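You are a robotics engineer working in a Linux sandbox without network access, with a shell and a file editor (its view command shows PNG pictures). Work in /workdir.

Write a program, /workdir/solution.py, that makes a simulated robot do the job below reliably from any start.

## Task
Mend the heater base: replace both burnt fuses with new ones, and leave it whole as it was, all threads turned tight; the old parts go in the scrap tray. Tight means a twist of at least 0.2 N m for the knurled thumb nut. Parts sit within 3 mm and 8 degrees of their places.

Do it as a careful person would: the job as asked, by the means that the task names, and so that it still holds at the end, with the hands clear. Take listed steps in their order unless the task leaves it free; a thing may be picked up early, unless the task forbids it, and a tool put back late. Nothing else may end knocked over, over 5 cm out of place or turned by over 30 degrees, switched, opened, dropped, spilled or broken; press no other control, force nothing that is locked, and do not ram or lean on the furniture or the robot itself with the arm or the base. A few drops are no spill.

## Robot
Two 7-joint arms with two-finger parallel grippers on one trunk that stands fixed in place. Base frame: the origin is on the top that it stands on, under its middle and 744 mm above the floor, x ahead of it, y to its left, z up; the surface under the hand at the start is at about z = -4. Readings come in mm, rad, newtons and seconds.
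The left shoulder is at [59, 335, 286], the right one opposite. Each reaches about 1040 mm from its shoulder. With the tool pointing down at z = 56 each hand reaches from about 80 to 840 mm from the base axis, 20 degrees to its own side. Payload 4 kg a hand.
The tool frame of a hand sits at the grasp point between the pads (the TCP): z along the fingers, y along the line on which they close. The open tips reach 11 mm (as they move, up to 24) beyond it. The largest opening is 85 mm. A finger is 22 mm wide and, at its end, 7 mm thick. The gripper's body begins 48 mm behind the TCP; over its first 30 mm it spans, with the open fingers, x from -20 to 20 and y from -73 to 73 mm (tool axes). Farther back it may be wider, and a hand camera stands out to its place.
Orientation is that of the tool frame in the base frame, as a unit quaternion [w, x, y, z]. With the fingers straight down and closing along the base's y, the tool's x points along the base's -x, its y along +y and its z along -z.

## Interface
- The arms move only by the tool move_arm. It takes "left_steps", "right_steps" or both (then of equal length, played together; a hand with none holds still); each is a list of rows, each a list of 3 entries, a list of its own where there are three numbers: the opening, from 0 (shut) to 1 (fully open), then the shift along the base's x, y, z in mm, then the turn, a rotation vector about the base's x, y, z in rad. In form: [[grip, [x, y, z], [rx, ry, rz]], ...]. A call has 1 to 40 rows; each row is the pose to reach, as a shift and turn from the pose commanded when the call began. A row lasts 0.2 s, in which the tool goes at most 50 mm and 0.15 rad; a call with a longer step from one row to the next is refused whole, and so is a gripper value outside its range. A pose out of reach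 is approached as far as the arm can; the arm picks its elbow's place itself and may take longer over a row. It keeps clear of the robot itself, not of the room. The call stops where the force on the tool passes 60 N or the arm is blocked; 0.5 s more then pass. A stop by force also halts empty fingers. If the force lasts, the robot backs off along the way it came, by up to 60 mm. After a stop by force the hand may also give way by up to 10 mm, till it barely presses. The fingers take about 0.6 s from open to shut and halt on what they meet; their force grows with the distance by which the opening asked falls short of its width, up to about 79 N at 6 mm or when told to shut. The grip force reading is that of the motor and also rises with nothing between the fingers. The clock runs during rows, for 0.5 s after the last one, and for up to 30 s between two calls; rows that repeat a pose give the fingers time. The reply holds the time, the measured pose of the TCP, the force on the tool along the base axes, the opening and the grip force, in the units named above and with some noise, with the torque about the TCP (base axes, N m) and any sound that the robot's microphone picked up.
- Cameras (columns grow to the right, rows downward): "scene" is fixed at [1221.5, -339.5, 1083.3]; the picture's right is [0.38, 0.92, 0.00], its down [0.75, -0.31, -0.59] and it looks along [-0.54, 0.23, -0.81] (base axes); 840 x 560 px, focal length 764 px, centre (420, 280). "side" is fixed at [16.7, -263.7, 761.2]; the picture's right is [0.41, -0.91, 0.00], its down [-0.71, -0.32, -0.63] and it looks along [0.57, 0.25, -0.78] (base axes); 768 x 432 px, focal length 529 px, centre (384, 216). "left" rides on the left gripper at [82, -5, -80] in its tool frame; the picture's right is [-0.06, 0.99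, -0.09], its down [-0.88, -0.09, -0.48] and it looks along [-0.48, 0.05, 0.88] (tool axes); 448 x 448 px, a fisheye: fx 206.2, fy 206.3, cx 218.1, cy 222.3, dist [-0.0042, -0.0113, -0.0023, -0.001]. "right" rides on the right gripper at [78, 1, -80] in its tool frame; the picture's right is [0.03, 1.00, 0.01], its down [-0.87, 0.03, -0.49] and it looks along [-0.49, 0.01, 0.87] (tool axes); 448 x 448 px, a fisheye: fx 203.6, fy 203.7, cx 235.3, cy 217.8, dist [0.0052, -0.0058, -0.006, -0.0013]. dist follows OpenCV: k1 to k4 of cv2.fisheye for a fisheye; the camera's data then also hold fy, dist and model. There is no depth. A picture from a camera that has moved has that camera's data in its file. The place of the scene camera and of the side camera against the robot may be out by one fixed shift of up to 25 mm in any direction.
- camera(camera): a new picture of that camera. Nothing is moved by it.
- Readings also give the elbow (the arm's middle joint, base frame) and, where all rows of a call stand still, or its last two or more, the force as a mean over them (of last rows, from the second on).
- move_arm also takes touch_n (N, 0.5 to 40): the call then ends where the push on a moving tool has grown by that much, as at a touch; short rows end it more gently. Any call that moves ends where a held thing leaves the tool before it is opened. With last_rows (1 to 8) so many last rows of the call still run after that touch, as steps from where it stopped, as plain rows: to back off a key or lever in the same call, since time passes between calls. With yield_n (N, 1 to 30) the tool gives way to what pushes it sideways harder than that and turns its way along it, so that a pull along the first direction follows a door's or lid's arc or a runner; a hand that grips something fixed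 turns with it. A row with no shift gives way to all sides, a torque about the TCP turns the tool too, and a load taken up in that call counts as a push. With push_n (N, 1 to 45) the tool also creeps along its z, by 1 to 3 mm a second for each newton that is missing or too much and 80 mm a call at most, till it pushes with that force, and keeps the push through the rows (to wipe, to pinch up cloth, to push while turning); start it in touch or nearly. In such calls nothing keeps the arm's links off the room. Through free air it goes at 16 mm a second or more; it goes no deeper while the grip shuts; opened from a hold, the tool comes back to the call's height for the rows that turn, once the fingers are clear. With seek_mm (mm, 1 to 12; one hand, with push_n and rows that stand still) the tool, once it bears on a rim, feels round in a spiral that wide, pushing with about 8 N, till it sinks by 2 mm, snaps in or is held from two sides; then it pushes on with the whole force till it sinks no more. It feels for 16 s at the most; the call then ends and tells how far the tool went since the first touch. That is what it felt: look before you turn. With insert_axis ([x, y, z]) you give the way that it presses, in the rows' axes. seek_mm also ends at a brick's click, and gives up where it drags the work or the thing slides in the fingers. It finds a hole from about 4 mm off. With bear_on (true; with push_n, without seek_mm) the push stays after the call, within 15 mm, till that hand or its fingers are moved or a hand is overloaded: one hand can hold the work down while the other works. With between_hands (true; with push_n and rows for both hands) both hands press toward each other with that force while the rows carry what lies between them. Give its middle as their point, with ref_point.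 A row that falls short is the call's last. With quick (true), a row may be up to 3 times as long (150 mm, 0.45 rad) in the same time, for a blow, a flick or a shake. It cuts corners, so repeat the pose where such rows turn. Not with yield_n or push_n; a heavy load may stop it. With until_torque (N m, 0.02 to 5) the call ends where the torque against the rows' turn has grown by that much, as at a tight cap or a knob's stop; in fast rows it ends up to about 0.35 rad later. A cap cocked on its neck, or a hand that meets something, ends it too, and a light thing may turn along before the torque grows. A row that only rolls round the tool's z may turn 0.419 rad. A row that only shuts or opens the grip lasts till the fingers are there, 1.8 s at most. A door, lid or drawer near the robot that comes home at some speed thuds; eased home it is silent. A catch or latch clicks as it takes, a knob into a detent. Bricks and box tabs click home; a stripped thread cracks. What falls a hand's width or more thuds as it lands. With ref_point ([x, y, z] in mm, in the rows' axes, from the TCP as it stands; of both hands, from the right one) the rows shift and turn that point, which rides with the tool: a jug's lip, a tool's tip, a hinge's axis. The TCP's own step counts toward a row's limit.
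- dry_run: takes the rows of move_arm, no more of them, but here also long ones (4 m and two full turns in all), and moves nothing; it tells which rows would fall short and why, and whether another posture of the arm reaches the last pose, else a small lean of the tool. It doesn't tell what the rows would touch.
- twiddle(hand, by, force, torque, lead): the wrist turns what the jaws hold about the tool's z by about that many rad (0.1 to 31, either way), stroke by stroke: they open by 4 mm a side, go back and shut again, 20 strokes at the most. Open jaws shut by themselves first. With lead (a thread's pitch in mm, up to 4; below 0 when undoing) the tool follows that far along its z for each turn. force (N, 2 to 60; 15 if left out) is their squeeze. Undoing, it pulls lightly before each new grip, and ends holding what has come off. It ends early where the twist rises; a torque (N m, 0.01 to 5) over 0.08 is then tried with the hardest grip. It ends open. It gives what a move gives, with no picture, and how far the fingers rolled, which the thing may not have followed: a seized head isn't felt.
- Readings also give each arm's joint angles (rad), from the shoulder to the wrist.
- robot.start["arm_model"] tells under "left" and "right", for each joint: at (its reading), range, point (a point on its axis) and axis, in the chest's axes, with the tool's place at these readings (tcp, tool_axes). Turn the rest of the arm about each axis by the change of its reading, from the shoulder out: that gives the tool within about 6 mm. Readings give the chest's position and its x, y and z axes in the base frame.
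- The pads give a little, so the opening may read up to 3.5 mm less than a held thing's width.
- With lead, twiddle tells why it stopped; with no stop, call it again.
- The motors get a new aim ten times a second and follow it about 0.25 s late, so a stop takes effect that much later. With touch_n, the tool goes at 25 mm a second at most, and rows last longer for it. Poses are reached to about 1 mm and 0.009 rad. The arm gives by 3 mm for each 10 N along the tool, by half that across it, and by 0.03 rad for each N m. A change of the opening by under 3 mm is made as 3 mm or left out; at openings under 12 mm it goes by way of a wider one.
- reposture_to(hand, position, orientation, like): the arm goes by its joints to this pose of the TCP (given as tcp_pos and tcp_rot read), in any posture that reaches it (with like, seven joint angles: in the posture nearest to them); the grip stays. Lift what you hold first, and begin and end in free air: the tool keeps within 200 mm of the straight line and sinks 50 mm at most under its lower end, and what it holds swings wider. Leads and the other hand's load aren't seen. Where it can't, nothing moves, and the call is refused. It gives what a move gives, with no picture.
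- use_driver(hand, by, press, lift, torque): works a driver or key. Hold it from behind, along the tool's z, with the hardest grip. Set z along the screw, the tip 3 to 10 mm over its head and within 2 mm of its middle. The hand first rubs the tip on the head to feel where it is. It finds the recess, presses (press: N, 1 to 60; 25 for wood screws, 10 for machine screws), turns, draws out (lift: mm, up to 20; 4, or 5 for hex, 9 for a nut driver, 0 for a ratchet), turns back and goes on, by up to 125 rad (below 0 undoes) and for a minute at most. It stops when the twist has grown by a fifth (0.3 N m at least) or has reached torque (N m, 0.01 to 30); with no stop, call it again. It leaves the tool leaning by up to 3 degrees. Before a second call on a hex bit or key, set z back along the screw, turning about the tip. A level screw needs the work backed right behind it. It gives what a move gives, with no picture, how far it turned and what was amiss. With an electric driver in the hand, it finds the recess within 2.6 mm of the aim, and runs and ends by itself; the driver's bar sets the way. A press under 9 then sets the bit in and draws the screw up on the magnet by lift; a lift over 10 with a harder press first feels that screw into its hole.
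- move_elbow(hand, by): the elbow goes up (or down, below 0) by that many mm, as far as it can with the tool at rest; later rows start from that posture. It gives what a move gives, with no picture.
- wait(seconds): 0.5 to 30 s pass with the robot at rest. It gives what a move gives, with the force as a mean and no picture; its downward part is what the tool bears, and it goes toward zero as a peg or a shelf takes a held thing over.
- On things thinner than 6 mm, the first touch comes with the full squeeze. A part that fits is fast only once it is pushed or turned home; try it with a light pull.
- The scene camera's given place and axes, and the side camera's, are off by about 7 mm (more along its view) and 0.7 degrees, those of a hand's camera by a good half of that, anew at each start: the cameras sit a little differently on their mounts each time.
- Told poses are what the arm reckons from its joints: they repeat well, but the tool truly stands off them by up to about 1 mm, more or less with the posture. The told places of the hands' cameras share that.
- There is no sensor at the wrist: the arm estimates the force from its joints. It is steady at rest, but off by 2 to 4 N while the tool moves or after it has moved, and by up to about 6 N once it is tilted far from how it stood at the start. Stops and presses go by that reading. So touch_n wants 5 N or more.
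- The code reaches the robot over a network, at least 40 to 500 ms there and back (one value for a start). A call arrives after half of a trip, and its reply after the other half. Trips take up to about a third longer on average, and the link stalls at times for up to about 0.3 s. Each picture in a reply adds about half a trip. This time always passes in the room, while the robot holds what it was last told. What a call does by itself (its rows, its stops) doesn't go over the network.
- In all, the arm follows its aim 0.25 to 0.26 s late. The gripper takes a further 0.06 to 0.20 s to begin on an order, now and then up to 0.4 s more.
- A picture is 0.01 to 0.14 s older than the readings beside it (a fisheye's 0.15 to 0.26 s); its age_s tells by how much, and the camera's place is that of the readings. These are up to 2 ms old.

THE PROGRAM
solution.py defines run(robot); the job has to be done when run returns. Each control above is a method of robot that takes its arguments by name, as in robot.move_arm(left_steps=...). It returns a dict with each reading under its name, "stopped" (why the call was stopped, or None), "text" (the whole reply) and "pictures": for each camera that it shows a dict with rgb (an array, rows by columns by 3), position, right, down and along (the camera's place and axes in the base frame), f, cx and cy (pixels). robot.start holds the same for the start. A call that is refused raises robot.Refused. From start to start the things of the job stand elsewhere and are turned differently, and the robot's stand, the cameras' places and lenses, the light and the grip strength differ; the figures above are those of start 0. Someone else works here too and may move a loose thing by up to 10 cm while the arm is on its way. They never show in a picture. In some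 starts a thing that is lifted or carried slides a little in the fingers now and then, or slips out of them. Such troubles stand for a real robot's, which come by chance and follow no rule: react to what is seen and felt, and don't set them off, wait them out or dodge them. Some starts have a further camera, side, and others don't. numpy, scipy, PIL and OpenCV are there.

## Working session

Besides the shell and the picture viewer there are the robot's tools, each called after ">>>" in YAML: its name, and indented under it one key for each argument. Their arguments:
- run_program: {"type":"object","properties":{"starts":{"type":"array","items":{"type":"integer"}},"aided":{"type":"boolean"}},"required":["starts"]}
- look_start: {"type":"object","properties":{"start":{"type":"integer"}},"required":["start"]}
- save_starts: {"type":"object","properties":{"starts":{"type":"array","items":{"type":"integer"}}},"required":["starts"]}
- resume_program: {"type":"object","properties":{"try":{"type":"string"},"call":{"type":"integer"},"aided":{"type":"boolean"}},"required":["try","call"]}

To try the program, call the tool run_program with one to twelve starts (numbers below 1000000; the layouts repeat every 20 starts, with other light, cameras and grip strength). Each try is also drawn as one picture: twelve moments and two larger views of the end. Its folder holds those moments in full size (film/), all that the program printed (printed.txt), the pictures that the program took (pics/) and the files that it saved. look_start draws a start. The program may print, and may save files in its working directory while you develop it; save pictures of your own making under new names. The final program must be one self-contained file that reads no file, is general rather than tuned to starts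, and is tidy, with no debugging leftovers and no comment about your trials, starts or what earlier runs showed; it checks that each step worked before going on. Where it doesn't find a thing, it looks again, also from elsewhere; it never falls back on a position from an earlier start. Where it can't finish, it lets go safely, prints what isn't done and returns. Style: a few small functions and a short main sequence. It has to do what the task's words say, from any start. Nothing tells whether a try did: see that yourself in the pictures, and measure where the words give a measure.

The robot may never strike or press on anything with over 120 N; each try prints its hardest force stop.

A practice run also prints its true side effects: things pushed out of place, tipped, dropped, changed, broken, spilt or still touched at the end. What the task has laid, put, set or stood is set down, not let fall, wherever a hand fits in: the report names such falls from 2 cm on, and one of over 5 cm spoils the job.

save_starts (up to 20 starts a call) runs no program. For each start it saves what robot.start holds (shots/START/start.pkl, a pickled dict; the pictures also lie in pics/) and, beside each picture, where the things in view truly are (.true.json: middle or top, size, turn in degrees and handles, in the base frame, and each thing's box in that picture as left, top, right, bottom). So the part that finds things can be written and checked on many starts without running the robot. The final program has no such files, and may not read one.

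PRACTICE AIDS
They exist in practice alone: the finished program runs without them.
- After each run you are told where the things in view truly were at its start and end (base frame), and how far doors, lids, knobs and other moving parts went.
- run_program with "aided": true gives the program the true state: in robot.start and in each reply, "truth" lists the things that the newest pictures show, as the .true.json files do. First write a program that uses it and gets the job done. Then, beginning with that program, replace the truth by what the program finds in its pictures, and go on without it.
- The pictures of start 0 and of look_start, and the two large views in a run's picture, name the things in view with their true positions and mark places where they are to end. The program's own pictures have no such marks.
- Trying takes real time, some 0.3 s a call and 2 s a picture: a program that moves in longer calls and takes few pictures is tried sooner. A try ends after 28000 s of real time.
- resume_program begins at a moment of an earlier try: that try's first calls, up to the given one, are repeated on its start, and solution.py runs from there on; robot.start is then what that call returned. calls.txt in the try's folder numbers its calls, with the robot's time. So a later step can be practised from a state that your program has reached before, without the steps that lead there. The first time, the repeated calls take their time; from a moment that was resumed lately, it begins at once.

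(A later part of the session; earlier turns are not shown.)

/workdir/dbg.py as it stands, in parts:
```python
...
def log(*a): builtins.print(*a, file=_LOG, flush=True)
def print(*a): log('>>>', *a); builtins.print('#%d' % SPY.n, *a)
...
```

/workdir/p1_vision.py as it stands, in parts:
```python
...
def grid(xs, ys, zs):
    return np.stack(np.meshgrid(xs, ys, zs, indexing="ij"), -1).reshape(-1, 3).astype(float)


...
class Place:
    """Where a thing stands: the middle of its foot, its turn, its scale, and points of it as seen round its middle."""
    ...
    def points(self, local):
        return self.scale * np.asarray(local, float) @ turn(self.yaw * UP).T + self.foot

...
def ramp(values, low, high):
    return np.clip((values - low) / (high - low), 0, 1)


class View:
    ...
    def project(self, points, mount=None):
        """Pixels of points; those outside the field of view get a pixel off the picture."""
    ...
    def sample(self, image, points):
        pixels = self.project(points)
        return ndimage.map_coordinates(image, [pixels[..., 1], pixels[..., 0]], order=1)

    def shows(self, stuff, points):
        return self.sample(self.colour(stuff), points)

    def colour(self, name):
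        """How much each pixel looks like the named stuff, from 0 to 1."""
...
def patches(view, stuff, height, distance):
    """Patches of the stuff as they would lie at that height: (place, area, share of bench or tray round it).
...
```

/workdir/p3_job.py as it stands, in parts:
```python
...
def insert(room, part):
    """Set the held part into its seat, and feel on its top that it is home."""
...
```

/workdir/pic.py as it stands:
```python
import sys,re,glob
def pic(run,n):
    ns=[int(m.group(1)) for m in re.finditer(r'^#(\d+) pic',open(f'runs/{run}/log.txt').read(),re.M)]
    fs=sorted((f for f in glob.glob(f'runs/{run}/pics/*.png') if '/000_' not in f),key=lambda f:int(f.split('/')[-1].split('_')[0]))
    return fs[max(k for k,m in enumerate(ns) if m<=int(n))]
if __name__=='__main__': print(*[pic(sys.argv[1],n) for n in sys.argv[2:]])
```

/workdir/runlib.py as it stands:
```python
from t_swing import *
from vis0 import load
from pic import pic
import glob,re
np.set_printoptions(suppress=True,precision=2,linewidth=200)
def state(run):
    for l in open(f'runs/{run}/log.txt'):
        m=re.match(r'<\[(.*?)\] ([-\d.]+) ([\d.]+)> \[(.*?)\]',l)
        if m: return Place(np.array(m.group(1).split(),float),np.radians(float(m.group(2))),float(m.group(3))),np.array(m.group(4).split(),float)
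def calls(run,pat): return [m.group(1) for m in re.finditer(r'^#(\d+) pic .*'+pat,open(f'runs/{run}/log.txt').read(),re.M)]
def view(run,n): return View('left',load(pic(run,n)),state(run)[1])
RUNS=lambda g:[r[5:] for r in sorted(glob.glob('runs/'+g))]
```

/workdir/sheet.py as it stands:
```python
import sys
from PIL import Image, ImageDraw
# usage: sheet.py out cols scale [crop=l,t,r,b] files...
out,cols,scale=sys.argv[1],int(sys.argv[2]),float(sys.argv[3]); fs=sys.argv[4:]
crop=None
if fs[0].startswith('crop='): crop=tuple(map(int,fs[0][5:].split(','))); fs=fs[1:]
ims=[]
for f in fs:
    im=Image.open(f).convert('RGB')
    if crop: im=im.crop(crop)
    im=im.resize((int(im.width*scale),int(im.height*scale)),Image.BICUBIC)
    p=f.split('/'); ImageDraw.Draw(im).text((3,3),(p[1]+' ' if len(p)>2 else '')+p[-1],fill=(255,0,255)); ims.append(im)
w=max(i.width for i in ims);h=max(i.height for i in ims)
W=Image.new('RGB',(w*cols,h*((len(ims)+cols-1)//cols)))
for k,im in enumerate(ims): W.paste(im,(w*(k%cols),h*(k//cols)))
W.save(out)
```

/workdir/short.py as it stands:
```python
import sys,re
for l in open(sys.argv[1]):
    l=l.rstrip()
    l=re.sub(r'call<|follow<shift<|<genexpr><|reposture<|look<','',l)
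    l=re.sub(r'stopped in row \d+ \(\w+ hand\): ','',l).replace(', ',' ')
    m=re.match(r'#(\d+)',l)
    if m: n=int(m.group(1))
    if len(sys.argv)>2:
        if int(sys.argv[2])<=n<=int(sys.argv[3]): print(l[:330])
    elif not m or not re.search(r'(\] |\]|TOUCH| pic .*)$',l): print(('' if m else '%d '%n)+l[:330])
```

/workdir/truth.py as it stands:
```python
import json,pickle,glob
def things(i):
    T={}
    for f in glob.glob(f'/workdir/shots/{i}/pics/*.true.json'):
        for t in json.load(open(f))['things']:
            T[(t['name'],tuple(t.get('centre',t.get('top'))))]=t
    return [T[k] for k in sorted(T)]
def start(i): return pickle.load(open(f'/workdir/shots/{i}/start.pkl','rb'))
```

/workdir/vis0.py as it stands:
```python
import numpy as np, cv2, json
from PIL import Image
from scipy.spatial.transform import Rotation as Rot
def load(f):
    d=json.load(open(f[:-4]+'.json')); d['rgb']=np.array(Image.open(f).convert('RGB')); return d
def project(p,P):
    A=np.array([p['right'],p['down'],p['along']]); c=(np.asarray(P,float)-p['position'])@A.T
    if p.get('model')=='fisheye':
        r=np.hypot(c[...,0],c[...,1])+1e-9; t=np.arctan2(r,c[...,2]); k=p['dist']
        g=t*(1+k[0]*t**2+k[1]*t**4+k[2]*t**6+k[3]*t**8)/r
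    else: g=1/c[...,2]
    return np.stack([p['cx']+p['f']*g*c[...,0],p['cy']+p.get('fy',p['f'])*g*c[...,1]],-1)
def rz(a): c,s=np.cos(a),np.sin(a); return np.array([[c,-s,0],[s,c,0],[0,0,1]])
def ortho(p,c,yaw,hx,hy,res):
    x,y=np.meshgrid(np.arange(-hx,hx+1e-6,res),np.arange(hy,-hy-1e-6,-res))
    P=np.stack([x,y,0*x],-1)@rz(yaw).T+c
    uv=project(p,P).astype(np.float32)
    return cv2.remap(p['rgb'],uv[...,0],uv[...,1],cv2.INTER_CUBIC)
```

```bash
cd /workdir && python short.py runs/022_start57/log.txt 790 930 | sed 's/F \[.*\] Mz [-0-9.]*//' | grep -v "fixed_views\|<genexpr> t[0-9]* \[[^]]*\]  w [0-9. ]* q3,7 \[[^]]*\]$" | cut -c1-170
```

```text
#790 r travel<approach t1497 [287.6 126.3 129.7]  w 17.5 24.7 q3,7 [0.003 -1.115]
DROP new fuse [287.22 127.03 112.56]
#791 r travel<approach t1500 [286.8 127.4 113.1]  w 12.5 0.1 q3,7 [0.005 -1.117]
#792 r holds<travel t1500 [286.8 127.4 113.1]  w 12.5 0.0 q3,7 [0.005 -1.117]
>>> new fuse: it slipped out of the fingers
#793 r travel<approach t1504 [264.3 161.4 187.3]  w 12.5 0.1 q3,7 [0.014 -1.983]
#794 pic right look_round<rummage<findings
#795 r travel<approach t1511 [264.1 161.2 186.9]  w 12.5 0.2 q3,7 [-0.024 0.002]
#796 pic right look_round<rummage<findings
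#797 r travel<approach t1517 [264.1 161.0 187.1]  w 12.5 0.1 q3,7 [-0.065 1.977]
#798 pic right look_round<rummage<findings
rummage 0.49767172
rummage new fuse <[286.5  130.31  26.93] -142.8 0.964> [-3.39 23.6  34.04] ERR [0.5  4.31] -52 tilt 0
fetch right [286.08 127.21  56.43] cost 13.2 yaw -277 pitch 0.00 width 18 [-0.17 23.19 40.78]
#799 r travel<approach t1520 [286.6 127.4 111.3]  w 12.5 0.0 q3,7 [-0.033 1.873]
#800 r follow<grip<grasp t1521 [286.6 127.3 111.3]  w 29.7 0.1 q3,7 [-0.033 1.873]
#804 r follow<grip<grasp t1528 [285.2 127.4 56.4]  w 18.8 68.0 q3,7 [-0.026 1.897]
#805 r follow<rise<grasp t1530 [285.1 126.7 110.9]  w 17.5 67.6 q3,7 [-0.035 1.871]
#808 r travel<approach t1543 [285.8 126.9 259.7]  w 17.5 67.4 q3,7 [-0.075 1.866]
#809 r travel<approach t1546 [388.9 -24.3 267.9]  w 17.5 67.7 q3,7 [0.007 1.393]
#810 r travel<approach t1548 [416.2 -186.0 268.1]  w 17.5 67.7 q3,7 [0.003 0.883]
#811 r travel<approach t1551 [376.5 -324.2 260.3]  w 17.5 67.6 q3,7 [0.068 0.377]
#812 r travel<approach t1552 [390.3 -323.0 164.0]  w 17.5 67.9 q3,7 [-0.003 0.365]
#813 r travel<approach t1554 [376.8 -323.5 78.5]  w 17.5 67.9 q3,7 [-0.003 0.361]
#816 r <genexpr> t1559 [377.2 -324.0 25.5]  w 17.5 67.5 q3,7 [-0.002 0.36] TOUCH
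#817 r follow<grip<release t1560 [377.2 -324.0 25.4]  w 28.1 0.0 q3,7 [-0.002 0.36]
#818 r follow<rise<release t1562 [376.7 -323.7 80.3]  w 28.1 0.0 q3,7 [-0.009 0.358]
#819 r travel<approach t1563 [341.5 -343.9 114.2]  w 28.1 0.0 q3,7 [-0.01 0.569]
#820 pic right close_findings<locate
#823 l travel<approach t1567 [320.5 441.5 334.1]  w 38.0 0.2 q3,7 [-0.108 -1.316]
#824 l travel<approach t1570 [347.9 243.0 317.8]  w 38.0 0.0 q3,7 [-0.436 -0.658]
#825 l travel<approach t1574 [234.1 66.1 299.7]  w 38.0 0.1 q3,7 [-0.218 -0.002]
#826 pic left looks<findings
#827 l travel<approach t1576 [306.0 -40.5 315.7]  w 38.0 0.1 q3,7 [-0.143 -0.007]
#828 l travel<approach t1577 [364.2 -136.9 299.9]  w 38.0 0.0 q3,7 [-0.028 -0.003]
#829 pic left looks<findings
#830 l travel<approach t1579 [408.3 -7.3 314.5]  w 38.0 0.0 q3,7 [-0.026 0.003]
#831 l travel<approach t1581 [407.5 121.3 314.0]  w 38.0 0.1 q3,7 [-0.012 0.019]
#832 l travel<approach t1582 [363.3 230.9 300.2]  w 38.0 0.0 q3,7 [0.079 0.023]
#833 pic left looks<findings
#834 l travel<approach t1584 [380.9 335.4 299.6]  w 38.0 0.0 q3,7 [0.239 0.042]
#835 l travel<approach t1586 [364.2 439.9 299.9]  w 38.0 0.1 q3,7 [0.126 0.026]
#836 pic left looks<findings
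#837 l travel<approach t1588 [312.4 532.5 299.6]  w 38.0 0.1 q3,7 [0.079 0.023]
#838 l travel<approach t1590 [234.2 604.8 299.9]  w 38.0 0.0 q3,7 [0.026 0.007]
#839 pic left looks<findings
#840 l travel<approach t1592 [304.4 712.7 315.3]  w 38.0 0.0 q3,7 [0.051 0.019]
#841 l travel<approach t1594 [364.0 806.4 299.8]  w 38.0 0.1 q3,7 [0.033 0.016]
#842 pic left looks<findings
#843 r travel<approach t1597 [484.8 -329.4 110.3]  w 28.1 0.1 q3,7 [0.002 0.691]
#844 r travel<approach t1598 [620.5 -345.1 112.3]  w 28.1 0.1 q3,7 [-0.028 0.726]
#845 r travel<approach t1600 [736.1 -387.8 113.8]  w 28.1 0.0 q3,7 [0.009 0.876]
#846 pic right close_findings<locate
#847 l travel<approach t1621 [461.2 804.7 211.5]  w 38.0 0.1 q3,7 [0.024 0.12]
#848 l travel<approach t1623 [553.7 773.9 113.5]  w 38.0 0.0 q3,7 [-0.012 0.202]
#849 pic left close_findings<locate
#850 l travel<approach t1644 [623.1 766.0 113.4]  w 38.0 0.1 q3,7 [0.007 0.168]
#851 pic left close_findings<locate
#854 pic right looks<findings
#855 pic right looks<findings
#856 pic right looks<findings
#857 pic right looks<findings
#858 pic right looks<findings
#859 pic right looks<findings
>>> new fuse: the arm finds no clear way
#862 r travel<approach t1653 [620.5 -344.7 112.1]  w 28.1 0.0 q3,7 [0.003 0.745]
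#863 r travel<approach t1654 [483.6 -329.6 110.8]  w 28.1 0.0 q3,7 [0.0 0.675]
#864 r travel<approach t1656 [340.6 -343.7 113.9]  w 28.1 0.0 q3,7 [-0.002 0.581]
#865 pic right close_findings<locate
close new fuse <[ 373.39 -325.83   -5.9 ] 114.0 0.964> 0.66 ERR [-1.61 -1.83] 2 tilt 0 patch ERR [-0.69 -1.14] 5 tilt 0
groove 0.0
#866 r follow<grip<pick_up t1657 [341.1 -343.6 113.8]  w 39.9 0.0 q3,7 [0.002 0.576]
#867 r travel<approach t1658 [373.6 -325.1 80.5]  w 39.9 0.0 q3,7 [0.026 0.429]
#868 pic right pick_up<take<move
again new fuse <[ 376.17 -324.06   -5.9 ] 112.7 0.964> 0.75 ERR [ 1.17 -0.06] 1 tilt 0
#869 r follow<grip<grasp t1660 [373.4 -325.2 80.6]  w 29.0 0.1 q3,7 [0.024 0.431]
#873 r follow<grip<grasp t1666 [376.1 -324.0 26.1]  w 17.5 26.6 q3,7 [0.014 0.422]
#874 r follow<rise<grasp t1668 [376.4 -324.7 81.7]  w 17.5 27.0 q3,7 [0.023 0.412]
#875 r travel<approach t1670 [375.9 -324.8 260.6]  w 17.5 26.1 q3,7 [0.024 0.393]
#876 r travel<approach t1673 [416.4 -187.1 268.2]  w 17.5 27.1 q3,7 [-0.024 -0.119]
#877 r travel<approach t1675 [389.8 -25.2 268.3]  w 17.5 26.5 q3,7 [-0.044 -0.623]
#878 r travel<approach t1677 [287.2 127.4 259.7]  w 17.5 26.3 q3,7 [-0.023 -1.124]
#879 r travel<approach t1679 [286.8 126.7 111.5]  w 17.5 26.6 q3,7 [-0.021 -1.129]
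#880 pic right hover_over_seat<offer<insert
heater [-1.54 -3.3 ] 0.39
#881 r <genexpr> t1682 [283.3 127.4 80.6]  w 17.5 26.4 q3,7 [-0.003 -1.18] TOUCH
fit new fuse [ 0.07 -0.32 23.64]
#882 r offer t1684 [283.8 127.9 80.6]  w 17.5 26.8 q3,7 [-0.003 -1.18] TOUCH
fit new fuse [-0.46  0.15 23.64]
>>> new fuse: it did not go into its seat
#883 r follow<rise<free_hands t1686 [283.9 128.0 136.0]  w 17.5 26.9 q3,7 [-0.003 -1.178]
#886 r travel<approach t1689 [370.9 -8.0 226.4]  w 17.5 26.1 q3,7 [0.009 -1.065]
#887 r travel<approach t1691 [386.7 -154.3 298.7]  w 17.5 26.2 q3,7 [0.003 -0.958]
#888 r travel<approach t1692 [337.8 -278.5 350.3]  w 17.5 26.3 q3,7 [-0.003 -0.855]
#889 r travel<approach t1694 [421.1 -305.4 218.4]  w 17.5 26.3 q3,7 [0.047 -0.684]
#890 r travel<approach t1696 [447.6 -347.6 80.7]  w 17.5 26.2 q3,7 [0.012 -0.532]
#893 r <genexpr> t1701 [447.5 -348.5 26.1]  w 17.5 26.4 q3,7 [0.009 -0.525] TOUCH
#894 r follow<grip<release t1702 [447.5 -348.4 26.0]  w 28.4 0.0 q3,7 [0.009 -0.525]
#895 r follow<rise<release t1704 [448.0 -347.7 81.7]  w 28.4 0.0 q3,7 [0.014 -0.527]
#896 r travel<approach t1705 [413.0 -327.9 114.7]  w 28.4 0.0 q3,7 [-0.003 -0.529]
#897 pic right close_findings<locate
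close new fuse <[ 445.44 -346.65   -5.9 ] -123.9 0.964> 0.68 ERR [-1.56  1.35] 0 tilt 0 patch ERR [-0.41 -0.34] -5 tilt 0
groove 0.0
#898 r follow<grip<pick_up t1707 [413.1 -327.9 114.4]  w 40.3 0.0 q3,7 [-0.003 -0.527]
#899 r travel<approach t1708 [446.0 -346.7 80.9]  w 40.3 0.2 q3,7 [0.016 -0.525]
#900 pic right pick_up<take<move
again new fuse <[ 447.32 -348.     -5.9 ] -124.9 0.964> 0.77 ERR [0.32 0.  ] -1 tilt 0
#901 r follow<grip<grasp t1709 [445.8 -346.3 81.2]  w 29.7 0.1 q3,7 [0.017 -0.527]
#905 r follow<grip<grasp t1715 [447.9 -347.8 26.6]  w 17.5 27.2 q3,7 [0.021 -0.536]
#906 r follow<rise<grasp t1717 [448.0 -347.5 82.8]  w 17.5 27.6 q3,7 [0.03 -0.539]
>>> new fuse: the arm finds no clear way
#909 r travel<approach t1719 [448.3 -323.9 81.8]  w 17.5 27.1 q3,7 [0.033 -0.597]
#912 r <genexpr> t1724 [448.5 -324.3 26.4]  w 17.5 26.5 q3,7 [0.028 -0.586] TOUCH
#913 r follow<grip<release t1725 [448.5 -324.3 26.3]  w 28.4 0.2 q3,7 [0.028 -0.586]
#914 r follow<rise<release t1727 [447.9 -325.0 81.8]  w 28.4 0.1 q3,7 [0.038 -0.59]
#915 r travel<approach t1728 [412.8 -303.7 114.1]  w 28.4 0.0 q3,7 [0.017 -0.585]
#916 pic right close_findings<locate
close new fuse <[ 448.05 -323.9    -5.9 ] 56.0 0.964> 0.83 ERR [0.05 0.1 ] 1 tilt 0 patch ERR [-0.37  0.14] 0 tilt 0
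groove 0.0
#917 r follow<grip<pick_up t1729 [413.1 -303.8 114.2]  w 40.3 0.0 q3,7 [0.017 -0.585]
#918 r travel<approach t1731 [448.5 -323.7 80.5]  w 40.3 0.0 q3,7 [0.01 -0.59]
#919 pic right pick_up<take<move
again new fuse <[ 448.82 -324.8    -5.9 ] 56.7 0.964> 0.85 ERR [ 0.82 -0.8 ] 2 tilt 0
#920 r follow<grip<grasp t1732 [448.4 -323.6 80.9]  w 29.7 0.1 q3,7 [0.014 -0.597]
#924 r follow<grip<grasp t1738 [449.2 -325.1 26.2]  w 17.5 27.6 q3,7 [0.009 -0.574]
#925 r follow<rise<grasp t1740 [448.9 -325.1 81.9]  w 17.5 28.3 q3,7 [0.014 -0.576]
>>> new fuse: the arm finds no clear way
#928 r travel<approach t1742 [447.9 -324.1 81.4]  w 17.5 27.5 q3,7 [0.014 -0.578]
```

```bash
cd /workdir && python short.py runs/022_start57/log.txt 405 465 | sed 's/Mz [-0-9.]*//' | grep -v "fixed_views\|look_round" | cut -c1-170; python short.py runs/022_start47/log.txt 170 185 | cut -c1-170
```

```text
#405 r holds<travel t794 [264.5 127.7 130.0] F [-1.6 -1.7 -0.8]  w 19.5 0.1 q3,7 [0.014 -1.157]
>>> clamp bar: it slipped out of the fingers
#406 r travel<approach t797 [264.2 160.8 186.4] F [-1.2 0.5 -1.2]  w 19.5 0.0 q3,7 [0.007 -1.99]
#408 r travel<approach t804 [264.3 160.7 186.8] F [0.8 1.2 -0.6]  w 19.5 0.1 q3,7 [-0.045 -0.012]
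#410 r travel<approach t810 [264.7 160.9 186.7] F [-0.6 0.3 0.6]  w 19.5 0.1 q3,7 [-0.052 1.988]
rummage 0.9847082
rummage clamp bar <[227.93 175.92  26.07] -115.5 0.964> [-50.13 -37.72  33.15] ERR [-13.07   5.92] -3 tilt 163
fetch right [227.02 174.86  51.69] cost 4.5 yaw -310 pitch 0.00 width 27 [-49.03 -38.66  35.87]
#412 r travel<approach t815 [227.4 174.9 106.7] F [-0.4 0.0 0.7]  w 19.5 0.0 q3,7 [-0.033 1.168]
#413 r follow<grip<grasp t816 [227.4 174.9 106.8] F [-0.3 0.0 0.5]  w 39.6 0.2 q3,7 [-0.033 1.168]
#414 r <genexpr> t818 [226.5 174.9 75.1] F [-0.3 0.1 -0.7]  w 39.6 0.0 q3,7 [-0.035 1.154]
#415 r <genexpr> t819 [227.6 174.3 65.2] F [-1.0 -0.4 -0.6]  w 39.6 0.0 q3,7 [-0.038 1.161]
#416 r <genexpr> t821 [226.2 175.1 51.4] F [-0.8 0.9 0.8]  w 39.6 0.1 q3,7 [-0.038 1.157]
#417 r follow<grip<grasp t822 [226.8 182.3 55.9] F [1.1 10.4 1.5]  w 24.8 68.2 q3,7 [-0.042 1.161]
>>> clamp bar: the arm fell short of a pose
#418 r follow<grip<release t824 [226.8 182.4 55.8] F [-0.4 1.6 -0.9]  w 36.3 0.1 q3,7 [-0.042 1.159]
#419 r follow<rise<release t825 [226.9 175.4 106.8] F [-0.8 0.2 -2.2]  w 36.3 0.1 q3,7 [-0.056 1.154]
>>> clamp bar: the arm fell short of a pose
#420 r travel<approach t828 [264.7 160.7 187.1] F [-1.9 -0.2 0.7]  w 36.3 0.2 q3,7 [-0.065 1.979]
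#422 r travel<approach t835 [264.1 161.2 186.4] F [0.1 -0.8 -2.0]  w 36.3 0.0 q3,7 [-0.009 0.012]
#424 r travel<approach t842 [263.9 161.3 186.9] F [1.3 0.1 -2.4]  w 36.3 0.1 q3,7 [0.037 -1.969]
rummage 0.99183005
rummage clamp bar <[227.74 180.66  25.41] -130.1 0.964> [-55.05 -37.95  32.47] ERR [-11.26   8.66] -5 tilt 163
fetch right [228.12 181.11  51.66] cost 4.1 yaw -130 pitch 0.00 width 25 [-55.52 -37.56  35.84]
#426 r travel<approach t844 [228.0 180.9 106.3] F [-0.3 -0.4 -0.3]  w 36.3 0.0 q3,7 [0.01 -1.946]
#427 r follow<grip<grasp t845 [228.1 180.9 107.0] F [-0.4 -0.2 -0.2]  w 36.3 0.1 q3,7 [0.01 -1.946]
#428 r <genexpr> t847 [228.3 181.2 74.2] F [0.6 1.2 0.2]  w 36.3 0.0 q3,7 [0.009 -1.937]
#429 r <genexpr> t848 [227.8 181.2 66.0] F [-0.3 1.0 0.5]  w 36.3 0.1 q3,7 [0.014 -1.941]
#430 r <genexpr> t850 [227.9 180.9 51.9] F [-1.5 -0.4 3.4]  w 36.3 0.1 q3,7 [0.01 -1.934]
#431 r follow<grip<grasp t852 [228.5 183.1 53.5] F [-1.2 3.2 2.3]  w 24.8 68.1 q3,7 [0.016 -1.943]
#432 r follow<rise<grasp t854 [228.7 181.2 107.2] F [-0.6 0.4 -0.7]  w 24.8 68.1 q3,7 [-0.01 -1.957]
#435 r travel<approach t862 [354.4 37.5 212.8] F [-2.6 -0.6 -1.4]  w 24.8 67.3 q3,7 [0.007 -1.604]
#436 r travel<approach t864 [389.7 -133.1 295.3] F [0.3 1.0 -0.7]  w 24.8 67.4 q3,7 [0.002 -1.274]
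#437 r travel<approach t865 [338.4 -278.1 349.7] F [0.1 0.7 -1.5]  w 24.8 67.5 q3,7 [-0.003 -0.934]
#438 r travel<approach t868 [440.2 -346.7 223.0] F [1.2 -1.3 -1.5]  w 24.8 67.4 q3,7 [0.01 -0.412]
#439 r travel<approach t870 [470.4 -444.0 77.1] F [0.5 1.6 -0.6]  w 24.8 67.5 q3,7 [0.0 0.098]
#440 r <genexpr> t872 [471.9 -444.0 38.2] F [-0.9 0.1 -1.0]  w 24.8 67.6 q3,7 [0.003 0.094]
#441 r <genexpr> t873 [471.5 -443.4 33.7] F [-0.1 0.1 -1.2]  w 24.8 67.1 q3,7 [0.002 0.096] TOUCH
#442 r follow<grip<release t875 [471.4 -443.5 33.7] F [-0.1 0.2 -1.4]  w 36.3 0.0 q3,7 [0.002 0.096]
#443 r follow<rise<release t876 [471.1 -443.3 88.9] F [-0.3 1.3 -1.8]  w 36.3 0.0 q3,7 [0.002 0.096]
#444 r travel<approach t878 [432.6 -444.2 114.4] F [-0.4 0.3 -1.4]  w 36.3 0.0 q3,7 [0.002 0.3]
#445 pic right close_findings<locate
close clamp bar <[ 482.86 -445.     -5.9 ] -100.8 0.964> 0.64  patch
#446 r follow<grip<feel_top t879 [432.8 -444.2 114.2] F [-0.4 0.4 -1.6]  w 0.0 50.3 q3,7 [0.002 0.298]
#447 r travel<approach t880 [501.4 -448.7 74.4] F [-1.2 -0.4 0.2]  w 0.0 50.3 q3,7 [0.007 0.086]
#448 r <genexpr> t882 [501.2 -447.9 47.0] F [-0.8 -0.1 0.3]  w 0.0 50.2 q3,7 [0.012 0.075]
#449 r <genexpr> t883 [501.3 -449.2 37.6] F [-1.8 0.9 0.6]  w 0.0 50.5 q3,7 [-0.002 0.096]
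#450 r <genexpr> t885 [502.0 -447.7 23.8] F [-1.5 -0.2 0.1]  w 0.0 50.4 q3,7 [0.009 0.08]
feel clamp bar -5.7
#451 r follow<rise<feel_top t886 [502.0 -447.7 79.3] F [-1.2 0.2 -1.1]  w 0.0 50.6 q3,7 [0.01 0.079]
roll right [ 481.6  -451.6    15.15] 68.31363716691031
#452 r travel<approach t892 [481.2 -451.8 70.2] F [-0.9 -0.1 -1.3]  w 0.0 50.2 q3,7 [-0.005 1.672]
#453 r roll_over t894 [482.5 -451.1 70.1] F [1.9 -1.8 -2.0]  w 0.0 50.8 q3,7 [-0.459 2.358]
#454 r follow<grip<grasp t896 [482.3 -451.5 70.2] F [1.3 -1.9 -1.0]  w 80.5 0.1 q3,7 [-0.459 2.358]
#455 r <genexpr> t898 [481.3 -451.8 37.6] F [0.0 -1.3 0.3]  w 80.5 0.2 q3,7 [-0.45 2.389]
#456 r <genexpr> t899 [481.5 -451.0 28.9] F [-0.5 -0.6 -0.2]  w 80.5 0.0 q3,7 [-0.445 2.389]
#457 r <genexpr> t900 [481.6 -451.3 15.7] F [0.3 -0.4 -0.3]  w 80.5 0.1 q3,7 [-0.447 2.407]
#458 r follow<grip<grasp t902 [482.5 -452.0 18.4] F [0.0 -1.2 4.6]  w 46.5 0.8 q3,7 [-0.45 2.409]
#459 r holds<grasp<roll_over<take t903 [482.5 -452.0 18.4] F [0.0 -1.1 4.5]  w 46.5 0.6 q3,7 [-0.45 2.409]
#460 r follow<grip<release t904 [482.3 -452.0 18.6] F [1.4 -1.0 -1.0]  w 57.1 0.1 q3,7 [-0.45 2.41]
#461 r follow<rise<release t906 [481.7 -451.7 70.9] F [3.3 -1.7 -0.3]  w 57.1 0.1 q3,7 [-0.471 2.349]
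>>> clamp bar: the fingers missed it
#462 r travel<approach t908 [453.5 -456.3 60.3] F [-0.7 -0.8 -0.6]  w 57.1 0.0 q3,7 [-0.218 1.892]
#463 r travel<approach t910 [463.1 -479.8 114.5] F [0.7 0.8 -1.9]  w 57.1 0.0 q3,7 [0.017 1.422]
#464 pic right close_findings<locate
close clamp bar <[ 499.06 -444.61   -5.9 ] -101.2 0.964> 0.5 ERR [ 1.06 -0.61] -0 tilt 180 patch ERR [-0.29 -0.95] -0 tilt 180
fetch right [ 497.74 -444.81   19.59] cost 4.1 yaw -101 pitch 0.00 width 25 [591.57 246.39   2.58]
#465 r travel<approach t916 [497.5 -445.1 74.4] F [0.2 -0.4 -0.1]  w 57.1 0.2 q3,7 [0.012 0.072]
#170 r travel<approach t385 [451.0 70.9 185.2] F [-1.2 -1.3 0.6] Mz 0.02 w 85.3 0.1 q3,7 [0.01 -0.045]
#171 r travel<approach t388 [363.3 202.0 74.7] F [-0.8 -2.1 0.5] Mz -0.04 w 85.3 0.0 q3,7 [0.021 -0.962]
#172 r roll_over t391 [362.4 201.3 75.6] F [-0.7 1.2 -2.4] Mz -0.24 w 85.3 0.1 q3,7 [0.559 -2.122]
#173 r follow<grip<grasp t392 [362.8 201.2 75.6] F [-1.4 1.0 -2.4] Mz -0.22 w 37.5 0.0 q3,7 [0.56 -2.122]
#174 r <genexpr> t394 [362.7 202.4 45.9] F [-1.8 0.8 -2.4] Mz 0.06 w 37.5 0.1 q3,7 [0.571 -2.169]
#175 r <genexpr> t395 [363.7 201.5 36.2] F [-0.5 1.7 -2.2] Mz -0.01 w 37.5 0.1 q3,7 [0.572 -2.173]
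#176 r <genexpr> t397 [362.4 201.3 20.1] F [-0.6 1.1 -2.6] Mz -0.1 w 37.5 0.1 q3,7 [0.548 -2.243]
#177 r follow<grip<grasp t399 [362.5 201.0 20.1] F [-0.6 0.7 -1.4] Mz -0.09 w 27.3 54.6 q3,7 [0.548 -2.243]
#178 r follow<rise<grasp t400 [362.2 200.4 75.3] F [-1.5 2.2 -2.7] Mz -0.38 w 27.3 54.5 q3,7 [0.532 -2.145]
#179 r roll_over t404 [399.1 206.4 66.5] F [-1.7 -1.5 0.1] Mz -0.35 w 27.3 54.9 q3,7 [-0.384 -0.86]
>>> thumb nut: the arm finds no clear way
#180 pic scene fixed_views<free_spots<set_aside<free_hands
#181 pic side fixed_views<free_spots<set_aside<free_hands
#182 reposture_to REFUSED it found no way there; nothing moved
#183 reposture_to REFUSED it found no way there; nothing moved
#184 r travel<approach t410 [361.9 225.8 43.4] F [0.4 -1.3 0.0] Mz -0.04 w 27.3 54.3 q3,7 [-0.293 -0.211]
#185 r travel<approach t412 [343.0 232.7 43.4] F [-0.7 -1.7 -1.1] Mz -0.05 w 27.3 55.2 q3,7 [-0.131 0.463]
```

```bash
cd /workdir && grep -n "^heater" runs/022_start57/log.txt | tr '\n' ';'; python sheet.py tmp/a.png 4 1.0 $(python pic.py 022_start57 796 820 865 880 1007) $(python pic.py 022_start57 806 807 885)
```

```text
35:heater [0.7  0.08] 0.51;429:heater [-0.65  0.31] 0.71;643:heater [ 0.82 -0.86] 0.7;714:heater [-1.23  0.89] 0.68;859:heater [ 0.48 -0.32] 0.69;990:heater [-1.54 -3.3 ] 0.39;1144:heater [-1.15  0.96] 0.4;
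```

View /workdir/tmp/a.png

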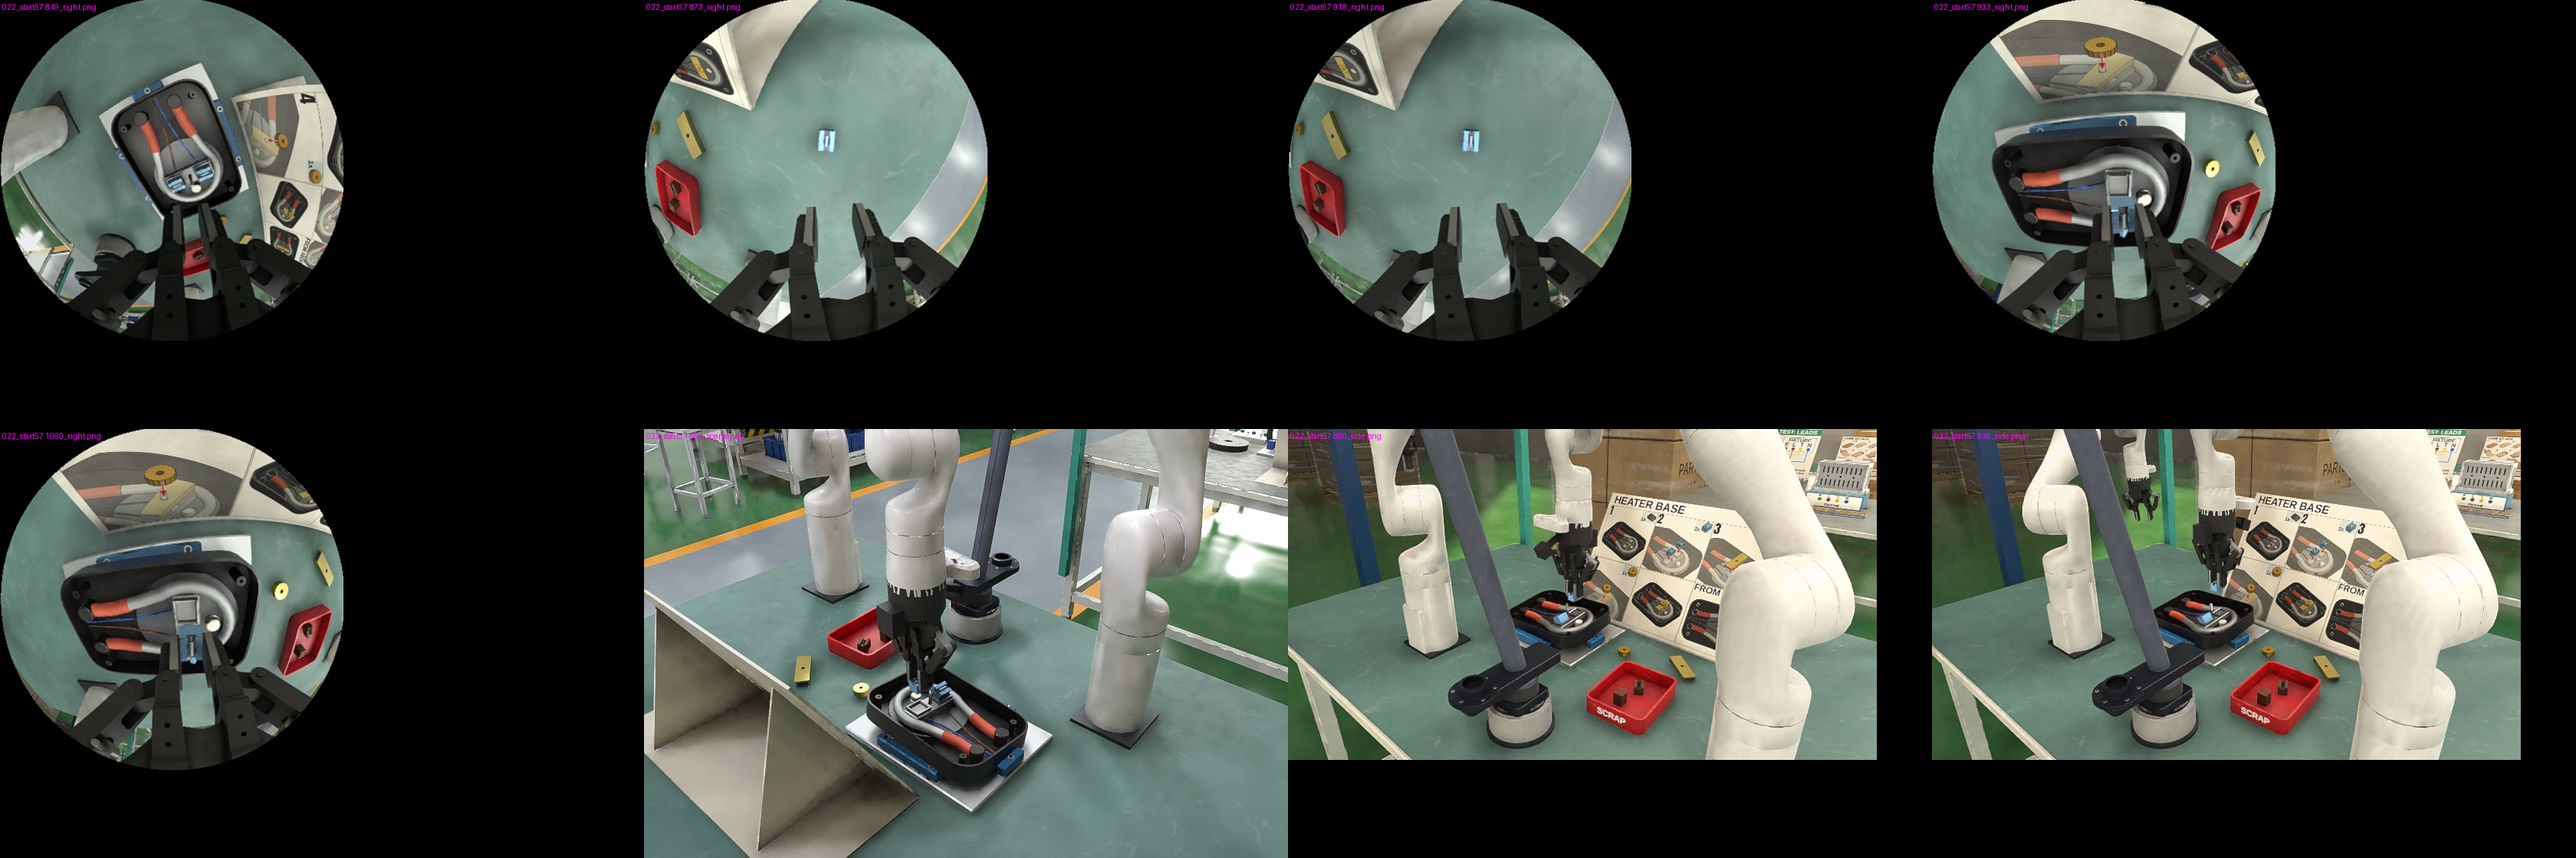

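```bash
cd /workdir && head -12 t_swing.py | cut -c1-200; cat > tmp/t.py <<'EOF'
import sys; sys.path.insert(0,'.')
from runlib import *
for n in (820,865):
    v=view('022_start57',n)
    g=grid(np.arange(355,397,2.5),np.arange(-345,-302,2.5),2.8)
    b=v.shows('blue',g).reshape(17,18)
    if n==820: print((b*9.9).astype(int))
    print([(p.foot,a,r) for p,a,r in patches(v,'blue',2.8,lambda p:99+0*p[...,0]) if np.linalg.norm(p.foot-[376,-324,0])<100])
    px=v.project(np.array([376,-324,10.])).astype(int); print(v.rgb[px[1],px[0]-12:px[0]+13:3].astype(int).tolist(), v.blue[px[1],px[0]-12:px[0]+13:3], v.red[px[1],px[0]-12:px[0]+13:3])
print(0.6*18*24*.964**2)
EOF
python tmp/t.py
```

```text
exec(open('p1_vision.py').read()+open('p2_motion.py').read())
from truth import *
class R: pass
def mock(i):
    r=R(); r.start=start(i); room=Room(r,[]); T=things(i); g=lambda n:[t for t in T if n in t['name']][0]
    L=g('leaf'); y=np.radians(L['yaw'])
    room.leaflet=Place(np.array([*L['centre'][:2],0])+turn(y*UP)@[0,-L['size'][1]/2,0],y,L['size'][0]/420)
    room.heater=Place(np.array([*g('bar')['centre'][:2],-4.]),np.radians(g('base')['yaw']),g('base')['size'][0]/220)
    t=g('tray'); room.tray=Place(np.array([*t.get('top',t.get('centre'))[:2],-4.]),np.radians(t['yaw']))
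    return room,T
if __name__=='__main__':
  for i in range(20):
[[0 0 0 0 0 0 0 0 0 0 0 0 0 0 0 0 0 0]
 [0 0 0 0 0 0 0 0 0 0 0 0 0 0 0 0 0 0]
 [0 0 0 0 0 0 0 0 0 0 0 0 0 0 0 0 0 0]
 [0 0 0 0 0 0 0 0 1 1 1 0 0 0 0 0 0 0]
 [0 0 0 0 2 5 1 0 3 0 2 0 0 0 0 0 0 0]
 [0 0 0 1 1 3 9 0 7 1 1 4 0 0 0 0 0 0]
 [0 0 0 0 1 0 8 0 2 5 1 4 0 0 0 0 0 0]
 [0 0 0 0 2 0 6 2 0 9 2 1 3 0 0 0 0 0]
 [0 0 0 0 1 0 1 5 0 5 5 0 2 0 0 0 0 0]
 [0 0 0 0 0 0 0 6 0 0 6 0 1 0 0 0 0 0]
 [0 0 0 0 0 1 0 1 4 0 8 1 0 3 0 0 0 0]
 [0 0 0 0 0 1 0 0 6 2 1 2 1 3 0 0 0 0]
 [0 0 0 0 0 0 2 0 3 7 0 8 5 0 0 0 0 0]
 [0 0 0 0 0 0 0 0 2 7 2 0 0 0 0 0 0 0]
 [0 0 0 0 0 0 0 0 0 0 0 0 0 0 0 0 0 0]
 [0 0 0 0 0 0 0 0 0 0 0 0 0 0 0 0 0 0]
 [0 0 0 0 0 0 0 0 0 0 0 0 0 0 0 0 0 0]]
[]
[[96, 125, 127], [185, 238, 246], [190, 244, 253], [98, 129, 153], [221, 232, 235], [105, 135, 152], [206, 253, 254], [187, 235, 239], [106, 134, 131]] [0.08 0.09 0.1  0.22 0.07 0.17 0.06 0.08 0.04] [-0.05 -0.05 -0.05 -0.06  0.15 -0.04 -0.01 -0.03 -0.02]
[(array([ 374.96, -324.06,    2.8 ]), 400.0, np.float32(1.0))]
[[82, 103, 99], [124, 162, 183], [171, 223, 249], [108, 144, 165], [202, 213, 218], [95, 119, 129], [182, 231, 248], [170, 219, 240], [97, 125, 126]] [0.03 0.18 0.17 0.2  0.09 0.14 0.13 0.16 0.07] [-0.02 -0.06 -0.06 -0.07  0.14 -0.01 -0.03 -0.04 -0.05]
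240.87352319999997
```

```bash
cd /workdir && cat > t_glare.py <<'EOF'
from runlib import *
rows=[]
for r in RUNS('01[789]_*')+RUNS('02[02]_*'):
    L=open(f'runs/{r}/log.txt').read()
    for m in re.finditer(r'^#(\d+) pic .*\n(close|again) (new fuse|thumb nut|clamp bar) <\[(.*?)\] ([-\d.]+) ([\d.]+)> ([\d.]+)(.*)',L,re.M):
        if 'tilt' in m.group(8) and 'tilt 0' not in m.group(8): continue
        v=view(r,m.group(1)); P=Place(np.array(m.group(4).split(),float),np.radians(float(m.group(5))),float(m.group(6)))
        if m.group(3)=='new fuse':
            g=P.points(grid([-7,-6,6,7],np.arange(-9,10,3),18)); old=v.shows('blue',g).mean()
            glare=ramp(v.rgb[...,2],220,240)*ramp(v.red,0.16,0.08)
            new=v.sample(np.maximum(glare,v.colour('blue')),g).mean(); fp=((glare>.5)&(v.colour('blue')<.5)).sum()
        else:
            g=P.points(grid([-7,7],[-7,7],13)); old=new=v.shows('brass',g).mean(); fp=0
        rows.append((round(float(old),2),round(float(new),2),int(fp),m.group(3),r,m.group(1),m.group(7),[int(v.sample(v.rgb[...,k],g).mean()) for k in range(3)]))
rows.sort(); print(len(rows))
for x in rows[:16]: print(x)
print('fp'); 
for x in sorted(rows,key=lambda x:-x[2])[:6]: print(x)
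print('share')
for x in sorted(rows,key=lambda x:float(x[6]))[:10]: print(x)
EOF
timeout 550 python t_glare.py
```

```text
480
(0.09, 0.09, 0, 'new fuse', '018_start68', '229', '0.74', [101, 116, 126])
(0.18, 0.18, 0, 'new fuse', '018_start75', '210', '0.72', [79, 94, 102])
(0.38, 0.38, 0, 'clamp bar', '017_start61', '262', '0.5135135135135135', [252, 248, 184])
(0.39, 0.39, 0, 'new fuse', '018_start66', '217', '0.92', [70, 96, 97])
(0.47, 0.47, 0, 'new fuse', '022_start57', '779', '0.58', [82, 104, 113])
(0.48, 1.0, 133, 'new fuse', '022_start57', '957', '0.62', [182, 237, 252])
(0.5, 0.5, 0, 'new fuse', '020_start87', '254', '0.59', [74, 96, 102])
(0.5, 0.5, 0, 'thumb nut', '020_start88', '313', '0.43', [107, 106, 56])
(0.5, 0.5, 0, 'thumb nut', '020_start88', '363', '0.41', [98, 98, 53])
(0.52, 0.99, 125, 'new fuse', '022_start57', '992', '0.68', [180, 235, 252])
(0.53, 0.53, 0, 'new fuse', '020_start81', '258', '0.46', [85, 105, 126])
(0.54, 0.95, 91, 'new fuse', '022_start57', '1081', '0.7', [177, 232, 249])
(0.58, 0.58, 0, 'thumb nut', '018_start77', '214', '0.44', [116, 104, 67])
(0.63, 0.63, 34, 'new fuse', '018_start68', '251', '0.48', [114, 154, 180])
(0.64, 0.84, 15, 'new fuse', '022_start57', '865', '0.66', [167, 215, 235])
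(0.64, 0.98, 15, 'new fuse', '022_start57', '916', '0.83', [176, 231, 252])
fp
(0.48, 1.0, 133, 'new fuse', '022_start57', '957', '0.62', [182, 237, 252])
(0.52, 0.99, 125, 'new fuse', '022_start57', '992', '0.68', [180, 235, 252])
(0.54, 0.95, 91, 'new fuse', '022_start57', '1081', '0.7', [177, 232, 249])
(0.67, 1.0, 80, 'new fuse', '022_start57', '938', '0.74', [177, 230, 252])
(0.64, 0.99, 77, 'new fuse', '022_start57', '976', '0.75', [178, 231, 252])
(0.63, 0.63, 34, 'new fuse', '018_start68', '251', '0.48', [114, 154, 180])
share
(0.79, 0.79, 0, 'thumb nut', '018_start77', '202', '0.37', [100, 86, 44])
(0.75, 0.75, 0, 'thumb nut', '018_start77', '227', '0.4', [107, 97, 65])
(0.95, 0.95, 0, 'new fuse', '022_start57', '710', '0.4', [142, 184, 212])
(0.5, 0.5, 0, 'thumb nut', '020_start88', '363', '0.41', [98, 98, 53])
(0.5, 0.5, 0, 'thumb nut', '020_start88', '313', '0.43', [107, 106, 56])
(0.58, 0.58, 0, 'thumb nut', '018_start77', '214', '0.44', [116, 104, 67])
(0.99, 0.99, 0, 'new fuse', '020_start87', '252', '0.44', [98, 133, 153])
(0.69, 0.69, 0, 'new fuse', '020_start81', '222', '0.45', [91, 117, 147])
(0.53, 0.53, 0, 'new fuse', '020_start81', '258', '0.46', [85, 105, 126])
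(0.96, 0.96, 0, 'new fuse', '020_start87', '218', '0.46', [106, 143, 162])
```

```bash
cd /workdir; python sheet.py tmp/a.png 4 2.0 crop=120,100,330,310 $(python pic.py 018_start68 229) $(python pic.py 018_start75 210) $(python pic.py 017_start61 262) $(python pic.py 020_start87 252 254) $(python pic.py 020_start81 222 258) $(python pic.py 022_start57 710); grep -h "^again" runs/020_*/log.txt runs/018_*/log.txt | sed 's/<.*>//' | awk '{print $2,$4}' | sort | awk '{a[$1]=a[$1]" "$2} END{for(k in a) print k":"a[k]}'
```

```text
new: 0.44 0.52 0.63 0.64 0.67 0.68 0.7 0.7 0.7 0.72 0.73 0.74 0.77 0.77 0.77 0.77 0.78 0.8 0.8 0.81 0.81 0.81 0.81 0.82 0.83 0.84 0.84 0.85 0.85 0.85 0.85 0.85 0.85 0.85 0.87 0.87 0.87 0.87 0.87 0.87 0.87 0.87 0.88 0.89 0.89 0.89 0.89 0.89 0.89 0.91 0.91 0.91 0.91 0.91 0.92 0.92 0.92 0.92 0.93 0.93 0.93 0.94 0.94 0.96 0.98
thumb: 0.37 0.37 0.4 0.44 0.44 0.46 0.49 0.52 0.53 0.54 0.54 0.56 0.57 0.59 0.59 0.61 0.62 0.63 0.77 0.8 0.8 0.81 0.83 0.83 0.84 0.84 0.84 0.85 0.85 0.87 0.89 0.89
clamp: 0.74 0.86 0.87 0.87 0.89 0.9 0.9 0.9 0.91 0.91 0.93 0.96 0.96 0.97 0.97 0.97 0.97 0.97 0.99 1.0 1.0 1.0 1.0 1.0
```

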